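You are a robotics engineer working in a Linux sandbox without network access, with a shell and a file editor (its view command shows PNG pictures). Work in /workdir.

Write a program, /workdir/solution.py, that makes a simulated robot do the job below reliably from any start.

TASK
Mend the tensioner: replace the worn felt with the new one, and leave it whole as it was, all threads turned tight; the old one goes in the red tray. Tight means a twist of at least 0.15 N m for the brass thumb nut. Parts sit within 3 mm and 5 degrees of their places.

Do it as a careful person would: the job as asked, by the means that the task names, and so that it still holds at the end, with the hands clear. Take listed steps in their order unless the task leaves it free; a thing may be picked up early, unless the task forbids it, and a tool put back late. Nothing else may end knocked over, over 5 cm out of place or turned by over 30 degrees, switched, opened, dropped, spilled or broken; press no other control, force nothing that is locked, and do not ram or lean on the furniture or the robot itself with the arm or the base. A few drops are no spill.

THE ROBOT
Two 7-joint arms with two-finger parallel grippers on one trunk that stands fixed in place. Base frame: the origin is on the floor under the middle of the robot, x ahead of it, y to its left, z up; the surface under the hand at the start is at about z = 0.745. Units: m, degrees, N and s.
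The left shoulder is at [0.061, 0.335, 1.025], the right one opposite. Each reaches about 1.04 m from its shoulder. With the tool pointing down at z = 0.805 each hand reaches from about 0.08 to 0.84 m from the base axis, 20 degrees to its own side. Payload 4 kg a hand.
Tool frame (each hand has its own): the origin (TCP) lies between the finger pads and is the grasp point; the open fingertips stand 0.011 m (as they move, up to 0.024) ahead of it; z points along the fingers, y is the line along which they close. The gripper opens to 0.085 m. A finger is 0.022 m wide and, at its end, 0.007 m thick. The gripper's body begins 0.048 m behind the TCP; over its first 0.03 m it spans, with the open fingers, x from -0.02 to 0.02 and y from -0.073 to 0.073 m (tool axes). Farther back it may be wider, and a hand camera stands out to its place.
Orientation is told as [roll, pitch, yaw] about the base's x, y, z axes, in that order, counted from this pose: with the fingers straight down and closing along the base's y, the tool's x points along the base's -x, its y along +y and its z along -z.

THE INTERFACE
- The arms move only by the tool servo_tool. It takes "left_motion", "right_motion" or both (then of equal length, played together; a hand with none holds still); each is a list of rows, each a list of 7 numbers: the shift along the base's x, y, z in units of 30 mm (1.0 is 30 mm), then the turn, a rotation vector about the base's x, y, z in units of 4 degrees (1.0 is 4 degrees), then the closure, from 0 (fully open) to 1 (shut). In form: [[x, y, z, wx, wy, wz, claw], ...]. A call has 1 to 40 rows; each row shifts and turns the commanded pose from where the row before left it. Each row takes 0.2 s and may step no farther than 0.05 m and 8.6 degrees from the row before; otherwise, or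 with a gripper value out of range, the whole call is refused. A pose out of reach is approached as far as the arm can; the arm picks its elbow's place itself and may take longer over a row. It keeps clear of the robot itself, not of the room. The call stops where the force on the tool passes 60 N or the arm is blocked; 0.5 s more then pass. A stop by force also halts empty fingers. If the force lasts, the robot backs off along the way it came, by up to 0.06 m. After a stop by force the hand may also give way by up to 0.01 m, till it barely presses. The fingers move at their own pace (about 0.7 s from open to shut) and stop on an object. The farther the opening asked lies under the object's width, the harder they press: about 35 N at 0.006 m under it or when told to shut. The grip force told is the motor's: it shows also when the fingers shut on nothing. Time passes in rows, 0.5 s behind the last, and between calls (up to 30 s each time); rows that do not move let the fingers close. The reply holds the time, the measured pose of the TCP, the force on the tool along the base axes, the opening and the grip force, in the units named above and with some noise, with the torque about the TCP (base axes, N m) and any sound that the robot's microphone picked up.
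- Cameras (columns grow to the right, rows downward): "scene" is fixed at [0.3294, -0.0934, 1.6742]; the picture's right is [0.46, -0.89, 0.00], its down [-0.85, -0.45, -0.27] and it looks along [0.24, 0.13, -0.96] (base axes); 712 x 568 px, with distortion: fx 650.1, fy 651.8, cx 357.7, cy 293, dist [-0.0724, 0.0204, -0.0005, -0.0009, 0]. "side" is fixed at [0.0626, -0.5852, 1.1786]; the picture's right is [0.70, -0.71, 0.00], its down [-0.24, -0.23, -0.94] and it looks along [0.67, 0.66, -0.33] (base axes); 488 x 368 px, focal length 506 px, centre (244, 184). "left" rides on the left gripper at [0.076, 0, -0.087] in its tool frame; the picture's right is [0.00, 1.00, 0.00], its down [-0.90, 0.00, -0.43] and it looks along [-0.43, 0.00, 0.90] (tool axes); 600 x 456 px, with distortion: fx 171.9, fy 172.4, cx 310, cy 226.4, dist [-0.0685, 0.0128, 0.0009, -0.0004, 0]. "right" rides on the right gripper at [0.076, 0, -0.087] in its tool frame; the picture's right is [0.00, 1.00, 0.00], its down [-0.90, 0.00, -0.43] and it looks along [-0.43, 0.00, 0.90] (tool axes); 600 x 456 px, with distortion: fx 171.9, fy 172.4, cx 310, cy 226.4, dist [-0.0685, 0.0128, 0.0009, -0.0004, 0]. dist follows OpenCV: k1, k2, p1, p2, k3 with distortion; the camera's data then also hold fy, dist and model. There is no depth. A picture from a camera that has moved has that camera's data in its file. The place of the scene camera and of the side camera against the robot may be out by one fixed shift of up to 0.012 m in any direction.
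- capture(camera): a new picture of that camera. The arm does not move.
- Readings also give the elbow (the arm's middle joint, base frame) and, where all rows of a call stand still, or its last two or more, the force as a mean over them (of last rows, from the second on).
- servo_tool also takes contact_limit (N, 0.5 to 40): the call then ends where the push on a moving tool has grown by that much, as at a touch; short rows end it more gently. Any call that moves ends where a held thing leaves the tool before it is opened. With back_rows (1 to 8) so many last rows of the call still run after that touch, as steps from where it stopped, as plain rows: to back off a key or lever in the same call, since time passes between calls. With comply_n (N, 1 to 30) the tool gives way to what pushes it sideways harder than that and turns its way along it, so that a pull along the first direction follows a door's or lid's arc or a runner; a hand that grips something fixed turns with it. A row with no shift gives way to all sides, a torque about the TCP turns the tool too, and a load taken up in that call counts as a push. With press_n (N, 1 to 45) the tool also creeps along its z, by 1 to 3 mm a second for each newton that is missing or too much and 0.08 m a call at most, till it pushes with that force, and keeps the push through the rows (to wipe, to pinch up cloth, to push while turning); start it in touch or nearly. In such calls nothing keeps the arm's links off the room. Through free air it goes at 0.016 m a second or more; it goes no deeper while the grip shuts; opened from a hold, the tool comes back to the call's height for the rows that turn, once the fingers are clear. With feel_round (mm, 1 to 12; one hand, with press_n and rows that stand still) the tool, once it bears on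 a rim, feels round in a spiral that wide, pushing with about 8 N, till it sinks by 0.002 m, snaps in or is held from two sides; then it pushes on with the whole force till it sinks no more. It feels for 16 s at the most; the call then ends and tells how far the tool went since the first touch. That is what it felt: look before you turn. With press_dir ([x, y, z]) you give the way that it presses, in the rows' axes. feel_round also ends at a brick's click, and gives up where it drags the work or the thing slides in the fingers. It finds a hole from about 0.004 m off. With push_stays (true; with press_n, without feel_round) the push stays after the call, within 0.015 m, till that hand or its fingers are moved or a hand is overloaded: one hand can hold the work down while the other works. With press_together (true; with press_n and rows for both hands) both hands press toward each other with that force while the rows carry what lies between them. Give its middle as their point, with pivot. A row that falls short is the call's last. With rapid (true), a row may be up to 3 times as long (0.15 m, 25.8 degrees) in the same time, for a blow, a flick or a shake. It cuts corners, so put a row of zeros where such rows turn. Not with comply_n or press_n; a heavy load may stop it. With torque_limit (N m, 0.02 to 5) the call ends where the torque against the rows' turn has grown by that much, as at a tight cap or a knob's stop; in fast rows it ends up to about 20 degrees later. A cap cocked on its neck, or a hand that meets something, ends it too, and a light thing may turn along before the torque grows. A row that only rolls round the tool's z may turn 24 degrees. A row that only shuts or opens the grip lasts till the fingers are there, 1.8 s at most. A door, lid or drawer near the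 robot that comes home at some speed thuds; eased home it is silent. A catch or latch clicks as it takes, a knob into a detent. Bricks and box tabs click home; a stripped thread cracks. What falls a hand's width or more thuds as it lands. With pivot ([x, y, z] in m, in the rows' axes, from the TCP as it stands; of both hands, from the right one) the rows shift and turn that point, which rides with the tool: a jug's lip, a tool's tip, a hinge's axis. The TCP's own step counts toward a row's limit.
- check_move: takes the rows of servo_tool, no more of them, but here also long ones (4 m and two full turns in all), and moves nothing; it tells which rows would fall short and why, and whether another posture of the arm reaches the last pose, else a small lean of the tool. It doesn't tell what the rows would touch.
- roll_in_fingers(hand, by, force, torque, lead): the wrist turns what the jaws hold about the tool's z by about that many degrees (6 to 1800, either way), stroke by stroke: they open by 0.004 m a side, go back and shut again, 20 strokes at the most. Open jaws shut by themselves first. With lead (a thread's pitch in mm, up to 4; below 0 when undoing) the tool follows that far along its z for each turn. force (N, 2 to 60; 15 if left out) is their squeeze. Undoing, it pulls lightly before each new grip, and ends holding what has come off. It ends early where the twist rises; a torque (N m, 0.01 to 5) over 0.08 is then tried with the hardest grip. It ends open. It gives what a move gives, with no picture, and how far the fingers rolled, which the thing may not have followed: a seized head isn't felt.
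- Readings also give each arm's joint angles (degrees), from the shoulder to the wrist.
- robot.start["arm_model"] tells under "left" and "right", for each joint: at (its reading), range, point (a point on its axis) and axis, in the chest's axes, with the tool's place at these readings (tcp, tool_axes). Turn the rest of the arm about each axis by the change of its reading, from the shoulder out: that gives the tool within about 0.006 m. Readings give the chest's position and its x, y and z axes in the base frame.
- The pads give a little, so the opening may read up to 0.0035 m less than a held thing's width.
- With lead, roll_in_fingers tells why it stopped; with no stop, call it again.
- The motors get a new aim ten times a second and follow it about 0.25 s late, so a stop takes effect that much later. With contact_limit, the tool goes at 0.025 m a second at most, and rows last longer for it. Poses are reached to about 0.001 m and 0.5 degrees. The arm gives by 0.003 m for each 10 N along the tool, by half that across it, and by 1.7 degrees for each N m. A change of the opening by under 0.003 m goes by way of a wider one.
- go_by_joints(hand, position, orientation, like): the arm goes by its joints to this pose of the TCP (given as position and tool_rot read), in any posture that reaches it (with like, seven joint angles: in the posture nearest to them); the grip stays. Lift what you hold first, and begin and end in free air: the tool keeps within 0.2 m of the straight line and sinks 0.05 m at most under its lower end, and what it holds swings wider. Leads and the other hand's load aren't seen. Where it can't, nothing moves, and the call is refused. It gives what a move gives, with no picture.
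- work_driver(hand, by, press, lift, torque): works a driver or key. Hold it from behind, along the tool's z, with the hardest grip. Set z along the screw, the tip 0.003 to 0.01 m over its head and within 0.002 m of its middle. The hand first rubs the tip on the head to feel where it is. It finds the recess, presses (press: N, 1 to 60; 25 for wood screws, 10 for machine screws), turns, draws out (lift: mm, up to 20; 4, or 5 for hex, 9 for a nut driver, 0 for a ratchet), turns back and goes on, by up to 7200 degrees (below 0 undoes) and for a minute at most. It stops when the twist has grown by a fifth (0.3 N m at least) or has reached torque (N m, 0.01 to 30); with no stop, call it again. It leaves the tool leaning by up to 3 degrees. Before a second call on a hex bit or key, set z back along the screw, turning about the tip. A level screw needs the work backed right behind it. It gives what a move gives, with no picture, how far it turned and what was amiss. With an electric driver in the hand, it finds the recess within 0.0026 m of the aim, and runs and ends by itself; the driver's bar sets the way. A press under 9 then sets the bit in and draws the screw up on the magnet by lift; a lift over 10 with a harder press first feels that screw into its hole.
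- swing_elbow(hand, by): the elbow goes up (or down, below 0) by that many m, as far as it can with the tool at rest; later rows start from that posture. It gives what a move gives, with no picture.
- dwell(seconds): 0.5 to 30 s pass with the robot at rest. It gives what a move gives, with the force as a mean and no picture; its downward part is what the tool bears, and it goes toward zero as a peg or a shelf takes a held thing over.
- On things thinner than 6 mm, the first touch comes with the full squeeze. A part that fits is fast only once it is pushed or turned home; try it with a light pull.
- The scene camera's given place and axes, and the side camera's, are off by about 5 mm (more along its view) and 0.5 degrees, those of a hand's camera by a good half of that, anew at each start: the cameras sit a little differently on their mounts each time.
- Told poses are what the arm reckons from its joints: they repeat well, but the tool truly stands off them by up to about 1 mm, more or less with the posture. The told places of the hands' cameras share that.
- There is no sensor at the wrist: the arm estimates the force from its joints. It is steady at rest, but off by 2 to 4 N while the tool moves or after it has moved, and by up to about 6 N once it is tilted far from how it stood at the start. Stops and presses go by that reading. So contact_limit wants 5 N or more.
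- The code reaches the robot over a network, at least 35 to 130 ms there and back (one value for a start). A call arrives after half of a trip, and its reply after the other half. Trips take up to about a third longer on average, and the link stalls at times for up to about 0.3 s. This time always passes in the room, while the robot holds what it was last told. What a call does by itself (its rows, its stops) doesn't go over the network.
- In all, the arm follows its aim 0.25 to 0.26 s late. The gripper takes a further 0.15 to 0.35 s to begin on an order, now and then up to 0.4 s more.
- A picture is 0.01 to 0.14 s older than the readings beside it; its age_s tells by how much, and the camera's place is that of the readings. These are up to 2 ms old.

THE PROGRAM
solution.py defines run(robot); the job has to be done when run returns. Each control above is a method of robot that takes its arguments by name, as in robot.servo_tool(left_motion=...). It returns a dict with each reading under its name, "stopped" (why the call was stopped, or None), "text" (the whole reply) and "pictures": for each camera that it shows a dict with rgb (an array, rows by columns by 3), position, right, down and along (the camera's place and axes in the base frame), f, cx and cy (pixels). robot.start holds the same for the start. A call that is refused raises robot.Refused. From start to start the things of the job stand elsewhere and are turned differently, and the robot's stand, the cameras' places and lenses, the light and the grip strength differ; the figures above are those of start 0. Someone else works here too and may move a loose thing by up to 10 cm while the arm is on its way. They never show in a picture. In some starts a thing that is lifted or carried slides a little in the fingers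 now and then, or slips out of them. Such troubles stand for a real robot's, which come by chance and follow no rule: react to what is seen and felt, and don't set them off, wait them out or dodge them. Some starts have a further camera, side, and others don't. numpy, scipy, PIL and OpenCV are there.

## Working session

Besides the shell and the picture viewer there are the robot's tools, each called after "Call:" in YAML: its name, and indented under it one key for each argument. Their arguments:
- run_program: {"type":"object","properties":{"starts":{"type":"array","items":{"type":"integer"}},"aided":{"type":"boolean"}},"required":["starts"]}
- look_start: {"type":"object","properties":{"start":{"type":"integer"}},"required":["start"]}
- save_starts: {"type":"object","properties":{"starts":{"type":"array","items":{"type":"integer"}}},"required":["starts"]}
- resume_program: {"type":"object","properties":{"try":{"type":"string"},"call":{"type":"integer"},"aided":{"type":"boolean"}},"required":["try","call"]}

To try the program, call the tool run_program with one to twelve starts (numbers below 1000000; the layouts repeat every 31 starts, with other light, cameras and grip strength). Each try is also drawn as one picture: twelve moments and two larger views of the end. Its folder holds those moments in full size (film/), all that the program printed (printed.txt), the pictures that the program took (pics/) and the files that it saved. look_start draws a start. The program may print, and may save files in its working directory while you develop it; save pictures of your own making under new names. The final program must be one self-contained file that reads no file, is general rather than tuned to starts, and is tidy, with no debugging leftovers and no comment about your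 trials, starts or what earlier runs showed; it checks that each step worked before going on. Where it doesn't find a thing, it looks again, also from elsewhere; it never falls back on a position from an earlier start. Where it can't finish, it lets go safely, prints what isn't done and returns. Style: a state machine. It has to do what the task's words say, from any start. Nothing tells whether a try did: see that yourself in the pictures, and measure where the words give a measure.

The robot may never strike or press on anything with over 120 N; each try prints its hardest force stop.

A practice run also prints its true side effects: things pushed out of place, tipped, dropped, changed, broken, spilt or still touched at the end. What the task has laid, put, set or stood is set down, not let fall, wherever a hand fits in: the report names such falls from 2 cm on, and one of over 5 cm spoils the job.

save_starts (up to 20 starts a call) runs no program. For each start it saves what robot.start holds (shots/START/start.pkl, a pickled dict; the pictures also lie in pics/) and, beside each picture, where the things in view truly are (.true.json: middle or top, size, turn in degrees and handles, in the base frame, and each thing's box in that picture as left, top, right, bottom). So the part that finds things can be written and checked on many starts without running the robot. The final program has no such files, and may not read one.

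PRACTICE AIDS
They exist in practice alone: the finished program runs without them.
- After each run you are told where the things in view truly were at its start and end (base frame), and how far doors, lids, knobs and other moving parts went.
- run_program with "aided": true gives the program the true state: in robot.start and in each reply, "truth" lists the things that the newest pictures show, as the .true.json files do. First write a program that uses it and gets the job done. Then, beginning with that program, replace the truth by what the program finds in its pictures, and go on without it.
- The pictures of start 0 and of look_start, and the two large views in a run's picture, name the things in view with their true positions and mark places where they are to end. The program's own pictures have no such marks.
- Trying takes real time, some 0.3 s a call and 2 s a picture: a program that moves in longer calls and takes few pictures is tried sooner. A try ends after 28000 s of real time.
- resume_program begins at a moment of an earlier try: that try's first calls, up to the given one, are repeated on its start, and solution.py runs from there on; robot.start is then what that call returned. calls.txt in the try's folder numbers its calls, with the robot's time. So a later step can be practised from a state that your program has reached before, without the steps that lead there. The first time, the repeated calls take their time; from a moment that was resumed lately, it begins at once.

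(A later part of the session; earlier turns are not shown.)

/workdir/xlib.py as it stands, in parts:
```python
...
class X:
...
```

```bash
cd /workdir; ls -R runs/003_start0; cut -c1-330 runs/003_start0/printed.txt | sed -n 2,80p; head -20 runs/003_start0/calls.txt
```

```text
runs/003_start0:
calls.txt
film
film.png
pics
printed.txt
solution.py

runs/003_start0/film:
00_0s.png
01_6s.png
02_11s.png
03_18s.png
04_23s.png
05_29s.png
06_35s.png
07_41s.png
08_47s.png
09_52s.png
10_58s.png
11_60s.png

runs/003_start0/pics:
000_left.json
000_left.png
000_right.json
000_right.png
000_scene.json
000_scene.png
000_side.json
000_side.png
002_left.json
002_left.png
004_left.json
004_left.png
006_left.json
006_left.png
009_left.json
009_left.png
012_left.json
012_left.png
015_left.json
015_left.png
018_left.json
018_left.png
021_left.json
021_left.png
024_left.json
024_left.png
026_left.json
026_left.png
go t 2.2 p [0.5999, 0.0497, 0.9493] rot [0.2, 0.0, 0.0] F [0.9, -1.4, -1.0] T [0.32, 0.2, -0.18] gap 0.0851 gf 0.0 stop None pics []
clock: 2.2
left_position: [0.5999, 0.0497, 0.9493]
left_tool_rot: [0.2, 0.0, 0.0]
left_force: [0.9, -1.4, -1.0]
left_torque: [0.32, 0.2, -0.18]
left_finger_gap: 0.0851
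left_grip_force: 0.0
left_joint angles: [24.0, 45.9, -8.0, 55.3, 5.9, 79.1, 149.3]
left_elbow: [0.3381, 0.212, 1.3179]
right_position: [0.4989, -0.3353, 1.0313]
right_tool_rot: [0.0, -0.1, 0.0]
right_force: [0.8, -1.3, -0.3]
right_torque: [0.35, 0.22, -0.18]
right_finger_gap: 0.0851
right_grip_force: 0.0
right_joint angles: [-37.9, 29.7, -59.8, 85.1, 25.8, 79.9, 156.9]
right_elbow: [0.2161, -0.4619, 1.3931]
left joints allow a turn about the tool's z of: [30.0, -360.0]
chest position: [0.0, 0.0001, 1.0248]
chest axes: [[1.0, 0.0, 0.0], [0.0, 1.0, 0.0], [0.0, 0.0, 1.0]]
dict_keys(['stopped', 'text', 'clock', 'left_position', 'left_tool_rot', 'left_force', 'left_torque', 'left_finger_gap', 'left_grip_force', 'left_joint angles', 'left_elbow', 'right_position', 'right_tool_rot', 'right_force', 'right_torque', 'right_finger_gap', 'right_grip_force', 'right_joint angles', 'right_elbow', "left joint
taken
dict_keys(['stopped', 'text', 'taken', 'truth', 'pictures'])
go t 3.6 p [0.6701, 0.0102, 0.8806] rot [0.1, 0.0, -0.1] F [0.1, -1.3, -1.7] T [0.1, 0.02, -0.04] gap 0.0851 gf 0.0 stop None pics []
go t 4.7 p [0.6702, 0.0099, 0.8396] rot [0.0, 0.0, 0.0] F [1.2, -0.5, -1.2] T [-0.05, 0.03, 0.0] gap 0.0851 gf 0.0 stop None pics []
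go t 6.0 p [0.6698, 0.0104, 0.8148] rot [0.0, 0.0, 0.0] F [0.4, 0.9, -1.3] T [-0.19, -0.05, -0.16] gap 0.0592 gf 0.1 stop None pics []
go t 6.9 p [0.6699, 0.0101, 0.8396] rot [0.0, 0.0, 0.0] F [1.3, 0.7, -2.8] T [0.0, 0.17, 0.03] gap 0.0592 gf 0.0 stop None pics []
go t 8.0 p [0.7106, 0.0096, 0.8263] rot [0.0, 0.0, -0.1] F [0.1, -0.1, -0.3] T [0.11, 0.0, 0.13] gap 0.0592 gf 0.0 stop None pics []
go t 9.2 p [0.6697, 0.0107, 0.8595] rot [0.0, -0.1, 0.0] F [1.2, 0.4, -0.8] T [-0.19, 0.2, -0.17] gap 0.0592 gf 0.0 stop None pics []
go t 11.0 p [0.6249, 0.0091, 0.8097] rot [0.0, -29.9, 0.1] F [0.7, 0.4, -2.1] T [0.01, -0.28, -0.13] gap 0.0851 gf 0.1 stop None pics []
go t 12.0 p [0.6505, 0.0104, 0.8] rot [0.1, -29.9, 0.1] F [-0.6, 1.0, 0.0] T [-0.24, 0.02, -0.11] gap 0.0851 gf 0.0 stop None pics []
go t 13.6 p [0.6195, 0.0102, 0.8802] rot [-0.3, -0.3, -0.3] F [0.8, -0.6, -1.6] T [0.03, 0.01, -0.09] gap 0.0851 gf 0.0 stop None pics []
go t 15.8 p [0.614, 0.2072, 0.8794] rot [-0.2, -0.2, -0.4] F [0.5, 0.1, -0.5] T [-0.09, 0.15, -0.08] gap 0.0851 gf 0.1 stop stopped in row 8 (left hand): the arm was blocked (upper arm on something outside); the commanded pose is now the measured one pics []
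go t 17.8 p [0.6131, 0.2113, 0.8536] rot [0.1, -0.5, -1.2] F [0.8, -0.3, -0.4] T [-0.07, 0.03, -0.17] gap 0.0851 gf 0.2 stop stopped in row 3 (left hand): the arm was blocked (upper arm on something outside); the commanded pose is now the measured one pics []
go t 19.7 p [0.5941, 0.2383, 0.7906] rot [-0.4, -30.0, 0.1] F [1.0, 0.7, -1.0] T [-0.17, -0.18, -0.09] gap 0.0851 gf 0.0 stop None pics []
go t 21.2 p [0.6034, 0.2375, 0.8179] rot [1.2, -17.3, -0.8] F [0.1, -0.4, -1.5] T [-0.05, -0.27, -0.01] gap 0.0851 gf 0.1 stop stopped in row 3 (left hand): the arm was blocked (upper arm on something outside); the commanded pose is now the measured one pics []
go t 22.8 p [0.59, 0.1217, 0.849] rot [1.2, -17.4, -0.6] F [0.5, 0.8, -2.1] T [-0.14, -0.1, -0.18] gap 0.0851 gf 0.1 stop None pics []
go t 24.0 p [0.5897, 0.1199, 0.7801] rot [1.2, -17.3, -0.6] F [-0.5, -0.5, -1.2] T [0.09, -0.24, -0.03] gap 0.0851 gf 0.1 stop None pics []
go t 25.2 p [0.5895, 0.1196, 0.7805] rot [1.1, -17.4, -0.6] F [0.1, -0.2, -0.6] T [-0.02, -0.1, -0.04] gap 0.0851 gf 0.0 stop None pics []
touch 0 t 28.7 p [0.5892, 0.1195, 0.759] rot [0.5, -17.5, -0.6] F [1.6, 1.3, 0.6] T [-0.33, 0.19, -0.17] gap 0.0851 gf 0.5 stop stopped in row 15 (left hand): the force on the tool changed by as much as was asked; the commanded pose now lies on the row's line, as far along as the tool got pics []
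clock: 28.7
left_position: [0.5892, 0.1195, 0.759]
left_tool_rot: [0.5, -17.5, -0.6]
left_force: [1.6, 1.3, 0.6]
left_torque: [-0.33, 0.19, -0.17]
left_finger_gap: 0.0851
left_grip_force: 0.5
left_joint angles: [21.5, 47.1, -6.6, 98.4, 34.5, 22.4, 124.5]
left_elbow: [0.3478, 0.2221, 1.3121]
right_position: [0.4988, -0.335, 1.0311]
right_tool_rot: [0.0, -0.1, -0.1]
right_force: [0.2, -1.0, 1.3]
right_torque: [0.12, 0.03, -0.02]
right_finger_gap: 0.0851
right_grip_force: 0.1
right_joint angles: [-37.9, 29.7, -59.8, 85.1, 25.8, 79.9, 156.9]
right_elbow: [0.2162, -0.4621, 1.3929]
left joints allow a turn about the tool's z of: [70.0, -360.0]
chest position: [0.0001, 0.0001, 1.0248]
chest axes: [[1.0, 0.0, 0.0], [0.0, 1.0, 0.0], [0.0, 0.0, 1.0]]
hardest press of base, trunk or arm so far: 64 N
stops so far: 3
stopped in row 15 (left hand): the force on the tool changed by as much as was asked; the commanded pose now lies on the row's line, as far along as the tool got
rest t 29.9 p [0.5902, 0.1193, 0.7593] rot [0.9, -17.3, -0.3] F [0.6, 0.1, -0.4] T [-0.32, 0.05, -0.19] gap 0.0851 gf 0.1 stop None pics []
go t 31.2 p [0.5897, 0.1203, 0.7795] rot [0.9, -17.2, -0.3] F [0.8, 0.1, -2.0] T [-0.1, -0.06, -0.16] gap 0.0592 gf 0.1 stop None pics []
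go t 32.4 p [0.5897, 0.1202, 0.7796] rot [0.9, -17.3, -0.3] F [1.5, 0.2, -1.4] T [-0.1, 0.06, -0.19] gap 0.0592 gf 0.1 stop None pics []
touch 0.3 t 35.0 p [0.5894, 0.1203, 0.767] rot [0.8, -17.2, -0.2] F [0.3, 1.1, 2.1] T [-0.12, 0.17, -0.19] gap 0.0592 gf 0.1 stop stopped in row 10 (left hand): the force on the tool changed by as much as was asked; the commanded pose now lies on the row's line, as far along as the tool got pics []
rest t 36.2 p [0.5895, 0.1199, 0.767] rot [0.8, -17.2, -0.3] F [0.4, 1.0, 1.5] T [-0.15, 0.17, -0.22] gap 0.0592 gf 0.1 stop None pics []
go t 37.5 p [0.5903, 0.1205, 0.7792] rot [0.8, -17.2, -0.3] F [-1.2, 0.3, -0.8] T [-0.06, -0.2, -0.01] gap 0.0472 gf 0.0 stop None pics []
go t 38.7 p [0.5903, 0.1205, 0.7792] rot [0.8, -17.2, -0.3] F [-1.3, -0.4, -0.9] T [0.05, -0.23, 0.01] gap 0.0472 gf 0.0 stop None pics []
touch 0.45 t 41.0 p [0.5904, 0.12, 0.7693] rot [0.7, -17.2, -0.3] F [0.2, 1.1, 0.3] T [-0.12, -0.05, 0.04] gap 0.0472 gf 0.1 stop stopped in row 9 (left hand): the force on the tool changed by as much as was asked; the commanded pose now lies on the row's line, as far along as the tool got pics []
rest t 42.1 p [0.5904, 0.1199, 0.7693] rot [0.7, -17.2, -0.3] F [0.5, 1.0, -0.1] T [-0.15, -0.04, 0.03] gap 0.0472 gf 0.2 stop None pics []
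go t 43.4 p [0.5897, 0.121, 0.7792] rot [0.8, -17.2, -0.3] F [0.1, 0.5, -1.1] T [-0.25, -0.09, 0.03] gap 0.0353 gf 0.1 stop None pics []
go t 44.6 p [0.5897, 0.1209, 0.7792] rot [0.8, -17.2, -0.3] F [-0.2, 1.0, -1.1] T [-0.32, -0.13, -0.01] gap 0.0353 gf 0.0 stop None pics []
touch 0.58 t 46.7 p [0.5899, 0.1199, 0.7707] rot [0.7, -17.2, -0.3] F [0.1, -0.5, -0.7] T [0.02, -0.22, 0.17] gap 0.0353 gf 0.1 stop stopped in row 7 (left hand): the force on the tool changed by as much as was asked; the commanded pose now lies on the row's line, as far along as the tool got pics []
rest t 47.8 p [0.5897, 0.1207, 0.7708] rot [0.7, -17.2, -0.3] F [0.1, -0.1, -0.1] T [-0.03, -0.17, 0.12] gap 0.0353 gf 0.0 stop None pics []
go t 49.1 p [0.5896, 0.1198, 0.7794] rot [0.8, -17.2, -0.3] F [2.4, 0.3, -1.7] T [-0.01, 0.19, 0.17] gap 0.0212 gf 0.1 stop None pics []
go t 50.3 p [0.5896, 0.1198, 0.7794] rot [0.7, -17.2, -0.3] F [2.2, -0.1, -1.9] T [0.01, 0.18, 0.17] gap 0.0212 gf 0.0 stop None pics []
1 2.2 s servo_tool
2 2.3 s capture
3 3.6 s servo_tool
4 3.7 s capture
5 4.7 s servo_tool
6 4.8 s capture
7 6.0 s servo_tool
8 6.1 s capture
9 6.9 s servo_tool
10 8.0 s servo_tool
11 8.1 s capture
12 9.2 s servo_tool
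13 11.0 s servo_tool
14 11.1 s capture
15 12.0 s servo_tool
16 12.1 s capture
17 13.6 s servo_tool
18 15.8 s servo_tool
19 15.9 s capture
20 17.8 s servo_tool
```

View /workdir/runs/003_start0/film.png

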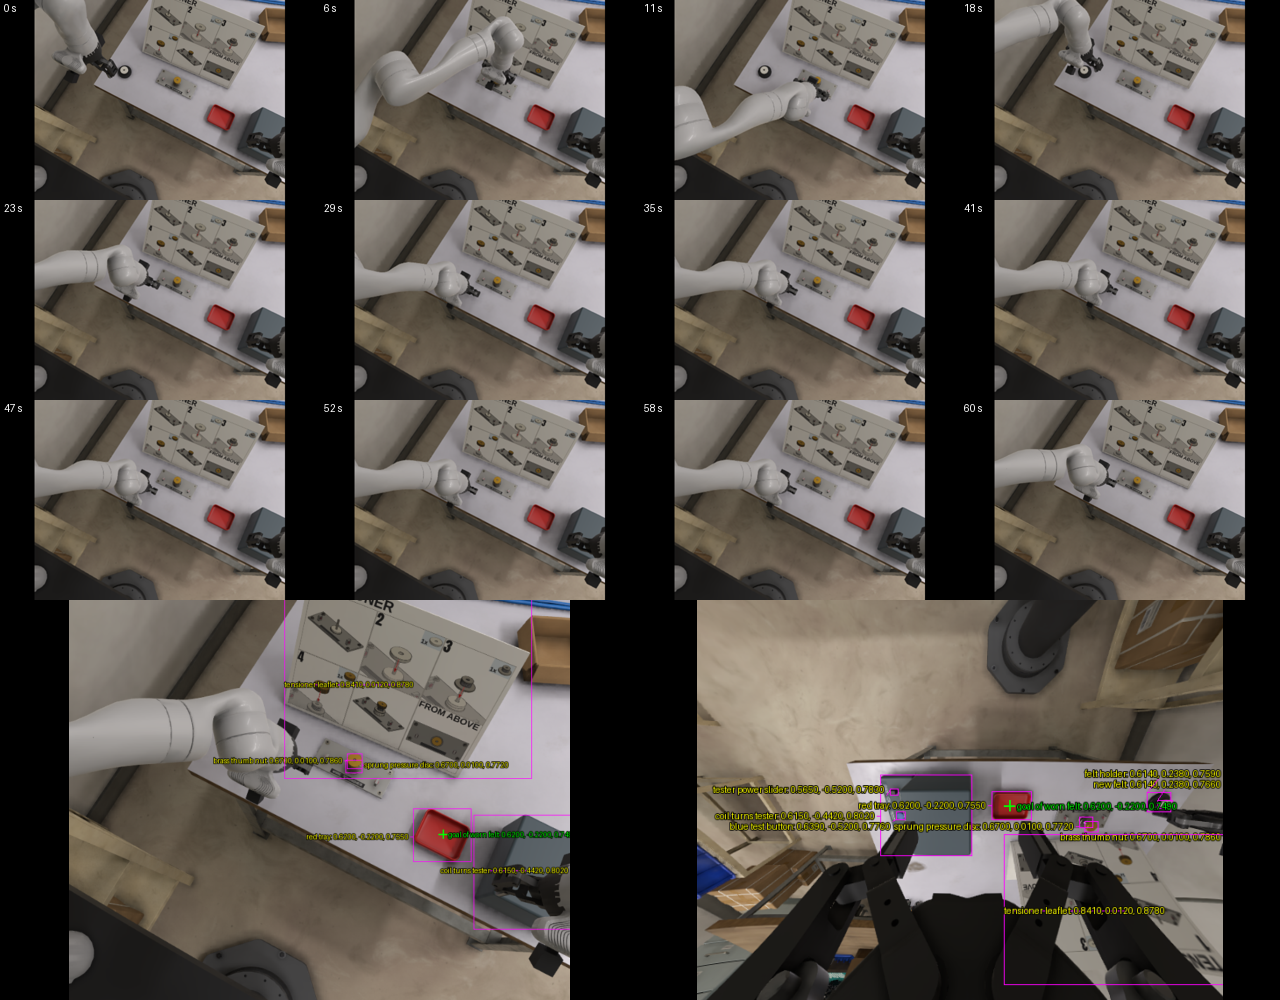

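```bash
cd /workdir; cat > mont.py <<'EOF'
import sys
from PIL import Image, ImageDraw
def mont(files,out,cols=3,crop=None,scale=1):
    ims=[]
    for f in files:
        im=Image.open(f).convert('RGB')
        if crop: im=im.crop(crop)
        im=im.resize((int(im.width*scale),int(im.height*scale)),Image.LANCZOS)
        ImageDraw.Draw(im).text((3,3),f.split('/')[-1],fill=(255,255,0))
        ims.append(im)
    w=max(i.width for i in ims);h=max(i.height for i in ims)
    W=Image.new('RGB',(w*cols,h*((len(ims)+cols-1)//cols)))
    for k,i in enumerate(ims): W.paste(i,((k%cols)*w,(k//cols)*h))
    W.save(out)
if __name__=='__main__':
    out,cols,crop,scale=sys.argv[1:5]
    mont(sys.argv[5:],out,int(cols),None if crop=='-' else tuple(map(int,crop.split(','))),float(scale))
EOF
python3 mont.py v/a.png 3 - 1 runs/003_start0/pics/0{02,04,06,09,12,15,18,21,24,26}_left.png runs/003_start0/film/03_18s.png
python3 mont.py v/b.png 3 230,170,390,330 4 runs/003_start0/pics/0{06,09,12,15,18,26}_left.png; ls runs/003_start0/pics | wc -l
```

```text
28
```

View /workdir/v/a.png

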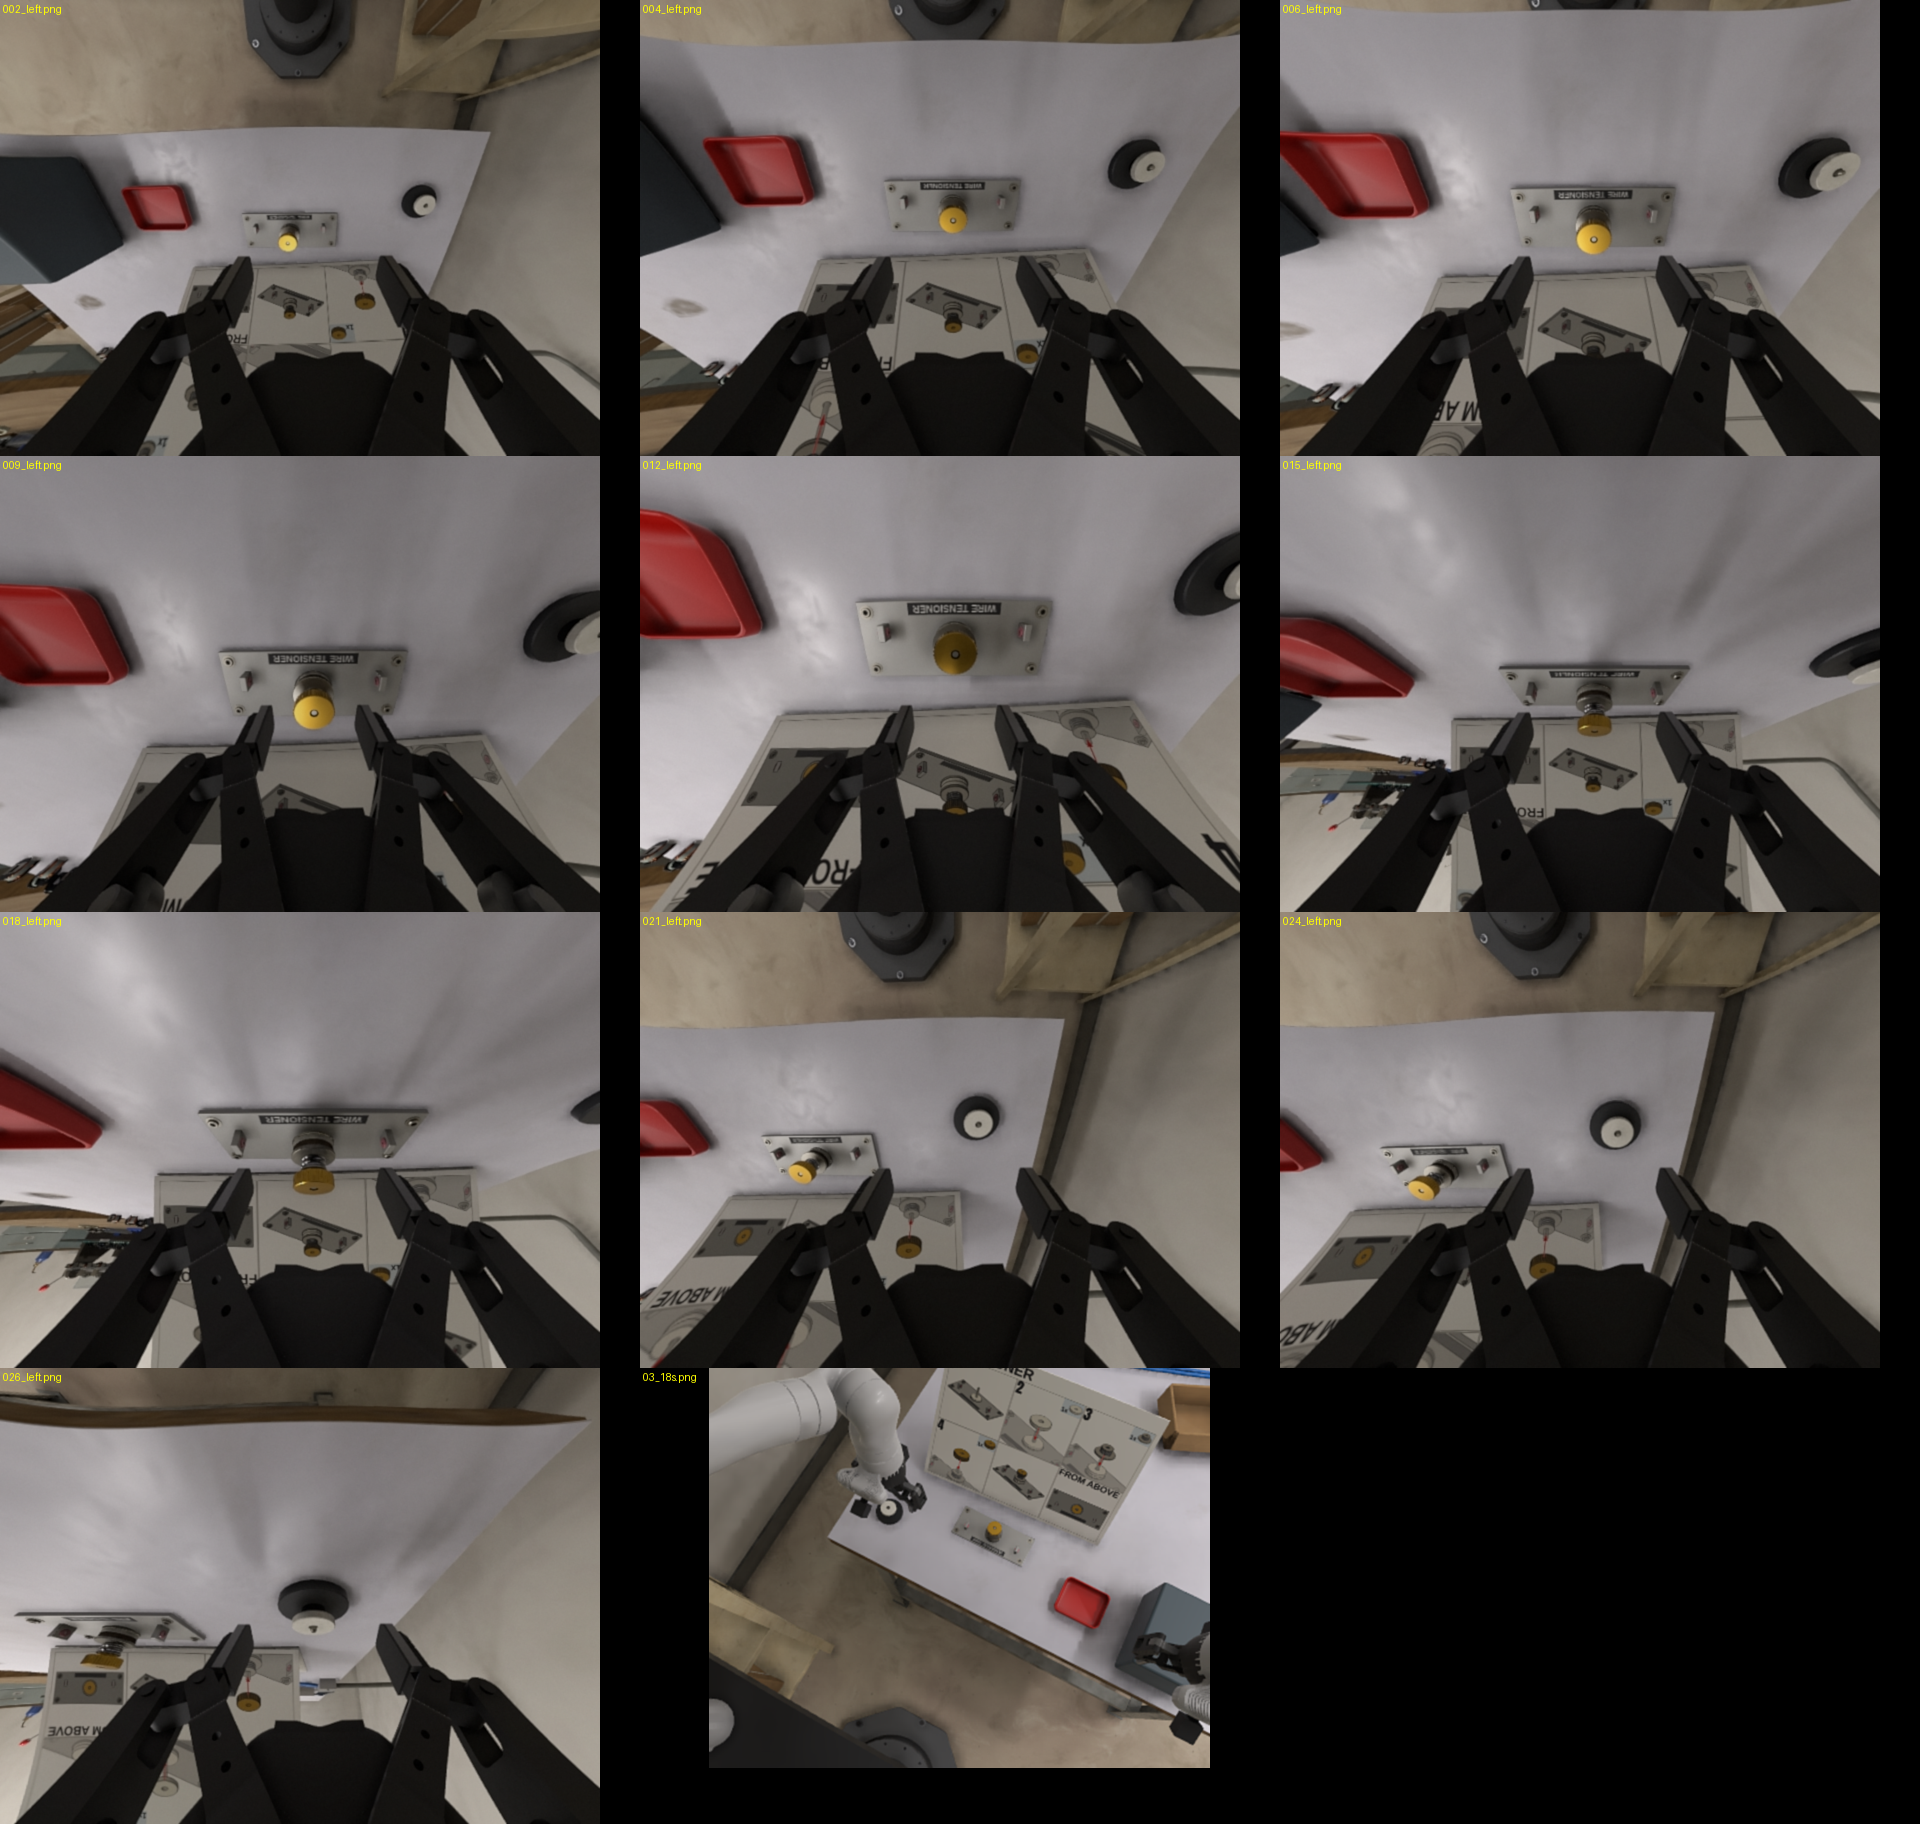

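View /workdir/v/b.png

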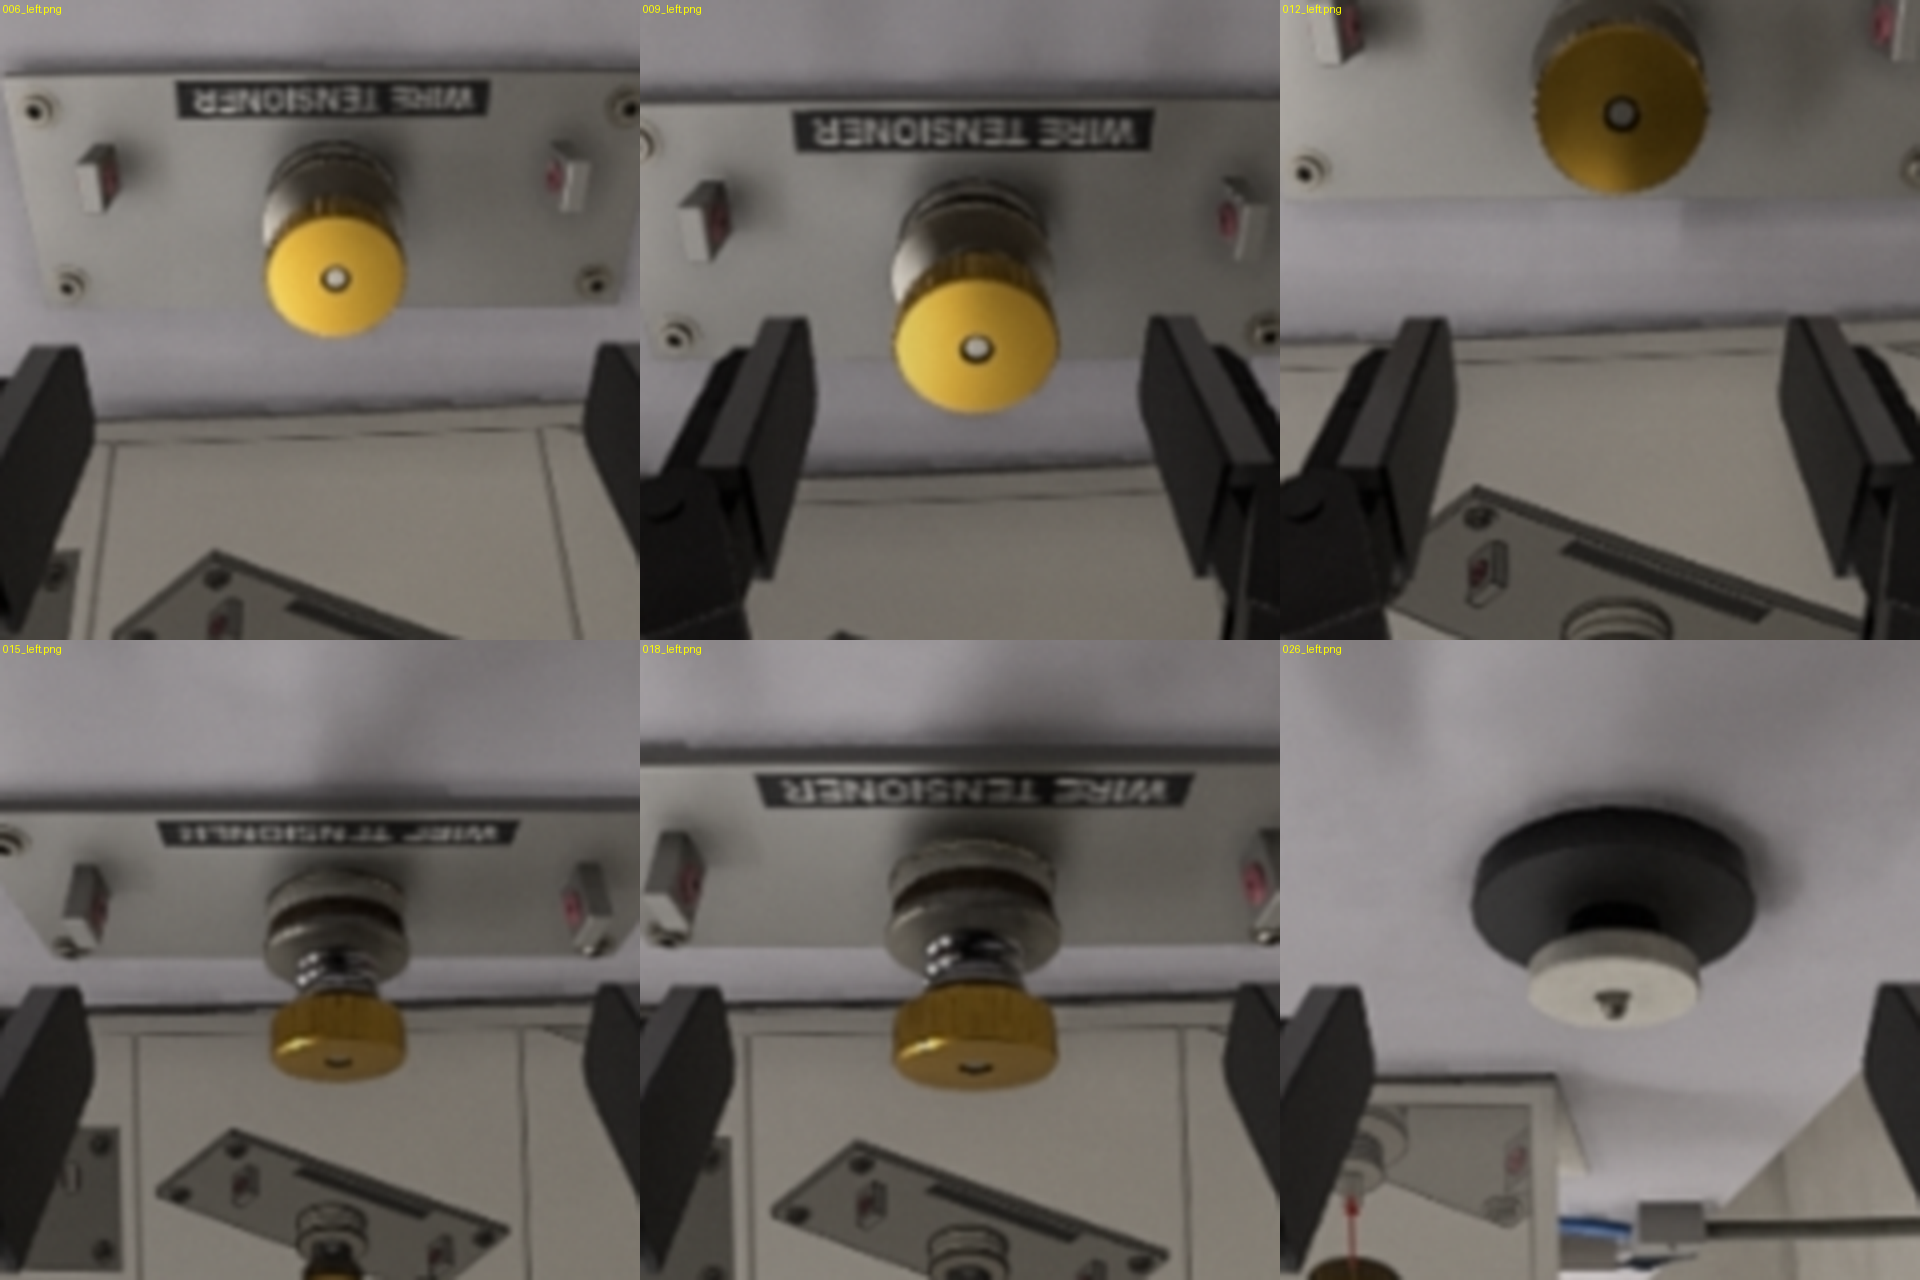

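```bash
cd /workdir; cat > body.py <<'EOF'
def run(robot):
    print(robot.start['text'])
    robot.capture(camera='side'); robot.capture(camera='scene'); robot.capture(camera='right')
EOF
cat xlib.py body.py > solution.py
cat > cam.py <<'EOF'
import numpy as np, cv2, json, pickle
def K(p): return np.array([[p['f'],0,p['cx']],[0,p.get('fy',p['f']),p['cy']],[0,0,1.]])
def D(p): return np.array(p.get('dist',[0]*5),float)
def R(p): return np.array([p['right'],p['down'],p['along']],float)
def proj(p,P):
    Q=(np.array(P,float).reshape(-1,3)-np.array(p['position']))@R(p).T
    return cv2.projectPoints(Q,np.zeros(3),np.zeros(3),K(p),D(p))[0].reshape(-1,2)
def back(p,uv,z):
    n=cv2.undistortPointsIter(np.array(uv,float).reshape(-1,1,2),K(p),D(p),None,None,(3,50,1e-9)).reshape(-1,2)
    d=np.c_[n,np.ones(len(n))]@R(p); o=np.array(p['position'])
    return o+d*((z-o[2])/d[:,2:3])
def load(f):
    from PIL import Image
    p=json.load(open(f.replace('.png','.json'))); p['rgb']=np.array(Image.open(f).convert('RGB')); return p
def ortho(p,c,half,res,z):
    g=np.arange(-half,half+1e-9,res); X,Y=np.meshgrid(c[0]-g,c[1]-g,indexing='ij')
    uv=proj(p,np.c_[X.ravel(),Y.ravel(),np.full(X.size,z)]).astype(np.float32).reshape(*X.shape,2)
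    return cv2.remap(p['rgb'],uv[...,0],uv[...,1],cv2.INTER_CUBIC)
EOF
python3 -c "
from cam import *
p=load('shots/0/pics/000_scene.png')
print(back(p,[[25,310],[90,230],[245,5]],0.0)); print(back(p,[[170,240],[322,0],[560,450]],0.745))
p=load('runs/003_start0/pics/021_left.png')
print(back(p,[[450,1010-912],[400,1170-912]],0.0));print(back(p,[[424,1019-912]],0.745))
"
```

```text
[[0.29262681 0.90199901 0.        ]
 [0.56737838 0.87245763 0.        ]
 [1.41358502 0.86912838 0.        ]]
[[ 0.50522418  0.32253788  0.745     ]
 [ 1.00130668  0.32735465  0.745     ]
 [ 0.49268954 -0.32922536  0.745     ]]
[[ 3.16114899e-01  8.83200633e-01  0.00000000e+00]
 [ 1.24809805e+00  8.28734070e-01 -1.11022302e-16]]
[[0.49632903 0.33470608 0.745     ]]
```

Call:
resume_program:
  try: "runs/003_start0"
  call: 18

```text
start 0: the program ran to its end; ended at 16 s after 3 calls; force stops 0; side effects: none; picture: runs/004_start0/film.png
truly, at the start (base frame, m): new felt middle [0.614, 0.238, 0.766], turned -72.0 degrees; sprung pressure disc middle [0.67, 0.01, 0.772], turned -90.0 degrees; brass thumb nut middle [0.67, 0.01, 0.786], turned -90.0 degrees; worn felt middle [0.67, 0.01, 0.762], turned -90.0 degrees; scrap dish top [0.62, -0.22, 0.749], turned -90.0 degrees; coil turns tester middle [0.615, -0.442, 0.802], turned 0.0 degrees; felt holder middle [0.614, 0.238, 0.759], turned -72.0 degrees; tester power slider middle [0.565, -0.52, 0.783], slid to 0.0 (shut 0.0, open 0.018); red tray middle [0.62, -0.22, 0.755], turned -90.0 degrees; blue test button middle [0.639, -0.52, 0.776], slid to -0.0 (shut 0.0, open 0.003); tensioner leaflet middle [0.841, 0.012, 0.878], turned -87.0 degrees
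truly, at the end (base frame, m): new felt middle [0.614, 0.238, 0.766], turned -72.0 degrees; sprung pressure disc middle [0.67, 0.01, 0.772], turned -90.0 degrees; brass thumb nut middle [0.67, 0.01, 0.786], turned -90.0 degrees; worn felt middle [0.67, 0.01, 0.762], turned -90.0 degrees; scrap dish top [0.62, -0.22, 0.749], turned -90.0 degrees; felt holder middle [0.614, 0.238, 0.759], turned -72.0 degrees; coil turns tester middle [0.615, -0.442, 0.802], turned 0.0 degrees; tensioner leaflet middle [0.841, 0.012, 0.878], turned -87.0 degrees; tester power slider middle [0.565, -0.52, 0.783], slid to 0.0 (shut 0.0, open 0.018); red tray middle [0.62, -0.22, 0.755], turned -90.0 degrees; blue test button middle [0.639, -0.52, 0.776], slid to -0.0 (shut 0.0, open 0.003)
truly, parts that move: tester power slider slides from 0 (shut) to 18 (open) mm: 0 at the start, 0 to 0 on the way, 0 at the end; blue test button slides from 0 (shut) to 3 (open) mm: -0 at the start, -0 to -0 on the way, -0 at the end
clock: 15.8
left_position: [0.614, 0.207, 0.8795]
left_tool_rot: [-0.2, -0.2, -0.4]
left_force: [0.5, 0.1, -0.5]
left_torque: [-0.09, 0.15, -0.08]
left_finger_gap: 0.0851
left_grip_force: 0.0
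left_joint angles: [2.8, 44.5, -18.1, 73.8, 13.8, 63.6, 158.3]
left_elbow: [0.3531, 0.321, 1.3259]
right_position: [0.499, -0.3358, 1.031]
right_tool_rot: [0.1, -0.1, 0.0]
right_force: [1.1, -0.3, 1.1]
right_torque: [0.08, 0.1, -0.06]
right_finger_gap: 0.0851
right_grip_force: 0.0
right_joint angles: [-38.0, 29.8, -59.8, 85.1, 25.8, 79.9, 157.0]
right_elbow: [0.2161, -0.4619, 1.3931]
left joints allow a turn about the tool's z of: [40.0, -360.0]
the left upper arm leant on something, up to 23 N
chest position: [0.0, -0.0005, 1.0249]
chest axes: [[1.0, 0.0, 0.0], [0.0, 1.0, 0.0004], [0.0, -0.0004, 1.0]]
stops so far: 1
stopped in row 8 (left hand): the arm was blocked (upper arm on something outside); the commanded pose is now the measured one
```

```bash
cd /workdir; python3 mont.py v/a.png 2 - 1.4 runs/004_start0/pics/00[1-9]*.png shots/0/pics/000_side.png; ls runs/004_start0/pics; python3 - <<'EOF'
from PIL import Image
import pickle
for k in range(1):
    W=Image.new('RGB',(4*488,4*368))
    for i in range(16):
        s=k*16+i
        d=pickle.load(open(f'shots/{s}/start.pkl','rb'))
        W.paste(Image.fromarray(d['pictures']['side']['rgb']).resize((488,368)),((i%4)*488,(i//4)*368))
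    W.save(f'v/sides{k}.png')
for s in range(31):
    d=pickle.load(open(f'shots/{s}/start.pkl','rb'))
    print(s,d['left_position'],d['left_joint angles'],d['left_elbow'],d['right_position'],d['pictures']['scene']['position'],d['pictures']['scene']['rgb'].shape[:2],d['pictures']['left']['rgb'].shape[:2],d['pictures']['left']['f'])
EOF
```

```text
022_side.json
022_side.png
023_scene.json
023_scene.png
024_right.json
024_right.png
0 [0.497, 0.2199, 1.0313] [9.3, 20.6, -6.8, 83.9, 2.5, 75.5, 163.7] [0.207, 0.3121, 1.419] [0.4989, -0.3353, 1.0312] [ 0.3294 -0.0934  1.6742] (568, 712) (456, 600) 171.9
1 [0.4697, 0.2734, 1.0592] [-9.8, 16.2, -23.5, 86.5, 6.5, 78.7, 165.9] [0.172, 0.355, 1.43] [0.5101, -0.1865, 1.0215] [ 0.3864 -0.0353  1.6674] (568, 712) (456, 600) 171.9
2 [0.5444, 0.3201, 1.0315] [34.8, 32.4, 58.7, 78.6, -27.3, 83.9, -157.4] [0.2538, 0.2062, 1.3771] [0.4431, -0.1227, 1.0705] [0.6971 0.0646 1.6618] (568, 712) (456, 600) 171.9
3 [0.4846, 0.2459, 1.0785] [-6.8, 18.7, -25.7, 79.9, 8.1, 83.2, 161.4] [0.1899, 0.352, 1.4241] [0.5202, -0.1552, 1.0322] [0.3402 0.2158 1.978 ] (568, 712) (456, 600) 171.9
4 [0.4588, 0.3594, 1.103] [46.1, 20.5, 73.0, 84.2, -19.4, 89.5, -153.8] [0.1731, 0.2271, 1.4171] [0.3755, -0.02, 1.0971] [0.367  0.0793 1.6854] (568, 712) (456, 600) 171.9
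5 [0.5019, 0.3754, 1.0351] [34.4, 27.7, 63.5, 86.4, -24.9, 81.2, -149.6] [0.2311, 0.2239, 1.3951] [0.5303, -0.1201, 1.0021] [0.5488 0.0631 1.7252] (568, 712) (456, 600) 171.9
6 [0.5306, 0.1151, 1.0045] [5.3, 34.6, -34.9, 72.4, 19.3, 78.9, 140.8] [0.2961, 0.3153, 1.3732] [0.4743, -0.3919, 1.0021] [ 0.3665 -0.0059  1.6697] (568, 712) (456, 600) 171.9
7 [0.5299, 0.336, 1.0386] [30.6, 27.7, 51.0, 80.6, -21.4, 81.8, -159.8] [0.236, 0.2349, 1.3951] [0.5004, -0.2107, 1.0565] [ 0.32   -0.0631  1.6626] (568, 712) (456, 600) 171.9
8 [0.4996, 0.2143, 1.0393] [7.9, 21.1, -9.8, 81.9, 3.6, 77.3, 162.1] [0.2099, 0.315, 1.418] [0.4989, -0.3356, 0.9837] [ 0.3263 -0.0945  1.6754] (568, 712) (456, 600) 171.9
9 [0.3974, 0.2309, 1.1043] [3.8, 5.8, -13.9, 89.8, 1.4, 84.6, 162.3] [0.1019, 0.333, 1.4441] [0.4451, -0.1161, 1.0903] [0.6689 0.0525 1.6945] (568, 712) (456, 600) 171.9
10 [0.5407, 0.2224, 1.0053] [7.9, 27.2, -7.4, 78.7, 3.5, 74.3, 164.4] [0.2498, 0.309, 1.399] [0.4994, -0.3363, 1.0056] [ 0.5905 -0.172   1.7268] (568, 712) (456, 600) 171.9
11 [0.4741, 0.35, 1.0026] [43.3, 27.1, 68.8, 96.2, -26.1, 74.9, -149.5] [0.21, 0.202, 1.3971] [0.3751, -0.0382, 1.028] [0.7176 0.2711 1.7118] (568, 712) (456, 600) 171.9
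12 [0.4239, 0.4618, 1.0959] [1.0, 10.3, 26.2, 86.6, -4.6, 84.1, -154.8] [0.1379, 0.335, 1.438] [0.3753, -0.0236, 1.1051] [0.6611 0.2176 1.7342] (568, 712) (456, 600) 171.9
13 [0.4092, 0.2096, 1.0804] [0.7, 9.2, -21.6, 90.8, 3.4, 80.7, 157.4] [0.125, 0.335, 1.44] [0.4335, -0.1517, 1.062] [ 0.4316 -0.1943  1.6415] (568, 712) (456, 600) 171.9
14 [0.4416, 0.3152, 1.0716] [50.2, 14.7, 62.4, 92.1, -13.1, 81.3, -166.6] [0.1381, 0.2499, 1.4299] [0.4425, -0.124, 1.0528] [0.3608 0.0319 1.6444] (568, 712) (456, 600) 171.9
15 [0.4411, 0.1302, 1.0687] [6.7, 19.2, -29.9, 81.7, 9.5, 81.6, 143.5] [0.1949, 0.3209, 1.423] [0.499, -0.3352, 0.9831] [ 0.1283 -0.1849  1.9997] (568, 712) (456, 600) 171.9
16 [0.4721, 0.2689, 1.0599] [-14.2, 17.6, -30.9, 85.6, 9.1, 79.3, 162.8] [0.1787, 0.3671, 1.4268] [0.4401, -0.133, 1.0533] [0.3676 0.0326 1.6395] (568, 712) (456, 600) 171.9
17 [0.4346, 0.3267, 1.0787] [-53.7, 32.5, -89.5, 89.3, 32.5, 90.2, 144.4] [0.181, 0.515, 1.383] [0.4541, -0.0716, 1.088] [ 0.4929 -0.1125  1.6505] (568, 712) (456, 600) 171.9
18 [0.5082, 0.3969, 1.0257] [33.3, 32.2, 69.9, 86.1, -30.3, 82.7, -142.5] [0.2571, 0.2121, 1.378] [0.4515, -0.0872, 1.1012] [0.5813 0.223  1.716 ] (568, 712) (456, 600) 171.9
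19 [0.5, 0.3147, 1.0153] [-31.5, 27.9, -51.7, 87.0, 22.2, 75.9, 157.6] [0.2202, 0.4371, 1.3991] [0.522, -0.1489, 1.0342] [0.6509 0.1587 1.7018] (568, 712) (456, 600) 171.9
20 [0.4536, 0.2991, 1.0898] [-8.6, 12.2, -16.4, 85.2, 3.4, 83.1, 172.1] [0.1449, 0.349, 1.4358] [0.4471, -0.1064, 1.0941] [0.7004 0.1283 1.7108] (568, 712) (456, 600) 171.9
21 [0.411, 0.2066, 1.1017] [1.9, 9.1, -20.7, 86.9, 3.2, 84.6, 157.3] [0.1251, 0.334, 1.4409] [0.4532, -0.0793, 1.1004] [ 0.4386 -0.0368  1.6785] (568, 712) (456, 600) 171.9
22 [0.5223, 0.3474, 1.0118] [12.3, 23.1, 21.7, 85.0, -8.7, 73.6, -169.7] [0.224, 0.3, 1.411] [0.4491, -0.1003, 1.0934] [ 0.3995 -0.0361  1.6491] (568, 712) (456, 600) 171.9
23 [0.5361, 0.3995, 1.0187] [12.6, 26.6, 33.4, 80.6, -14.6, 77.1, -158.7] [0.248, 0.294, 1.399] [0.4464, -0.1104, 1.0385] [0.3805 0.0981 1.695 ] (568, 712) (456, 600) 171.9
24 [0.4971, 0.3818, 1.1026] [32.4, 24.3, 62.9, 76.7, -21.6, 91.5, -152.2] [0.2151, 0.2421, 1.4061] [0.5378, -0.0762, 1.0103] [0.1712 0.1835 1.9871] (568, 712) (456, 600) 171.9
25 [0.529, 0.3913, 1.0029] [14.6, 26.3, 34.4, 84.3, -15.1, 74.0, -158.8] [0.2449, 0.2889, 1.4] [0.5299, -0.1203, 1.0149] [0.5085 0.4008 1.6403] (568, 712) (456, 600) 171.9
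26 [0.5121, 0.3459, 1.0228] [33.8, 27.0, 55.8, 86.5, -22.5, 78.3, -156.4] [0.2269, 0.2281, 1.397] [0.4988, -0.3356, 1.0222] [0.6247 0.0495 1.7199] (568, 712) (456, 600) 171.9
27 [0.4963, 0.222, 1.0508] [-3.0, 21.6, -24.9, 80.9, 9.1, 79.5, 157.9] [0.212, 0.3439, 1.4169] [0.4214, -0.1843, 1.0755] [0.4623 0.1091 1.6948] (568, 712) (456, 600) 171.9
28 [0.4513, 0.0874, 1.0687] [19.3, 21.9, -18.7, 76.2, 6.9, 82.9, 142.4] [0.208, 0.284, 1.4161] [0.4707, -0.415, 1.096] [ 0.6844 -0.0612  1.6993] (568, 712) (456, 600) 171.9
29 [0.4964, 0.2203, 1.0259] [-11.5, 25.1, -38.8, 84.0, 15.9, 76.5, 151.7] [0.23, 0.3711, 1.407] [0.525, -0.1403, 1.0309] [0.3149 0.2146 2.0629] (568, 712) (456, 600) 171.9
30 [0.4039, 0.2217, 1.0992] [-10.5, 8.5, -32.8, 88.9, 4.8, 83.8, 157.5] [0.117, 0.347, 1.4409] [0.4435, -0.1208, 1.086] [ 0.386  -0.0157  1.6715] (568, 712) (456, 600) 171.9Traceback (most recent call last):
  File "/workdir/mont.py", line 17, in <module>
    mont(sys.argv[5:],out,int(cols),None if crop=='-' else tuple(map(int,crop.split(','))),float(scale))
    ~~~~^^^^^^^^^^^^^^^^^^^^^^^^^^^^^^^^^^^^^^^^^^^^^^^^^^^^^^^^^^^^^^^^^^^^^^^^^^^^^^^^^^^^^^^^^^^^^^^^
  File "/workdir/mont.py", line 6, in mont
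    im=Image.open(f).convert('RGB')
       ~~~~~~~~~~^^^
    fp = builtins.open(filename, "rb")
FileNotFoundError: [Errno 2] No such file or directory: 'runs/004_start0/pics/00[1-9]*.png'
```

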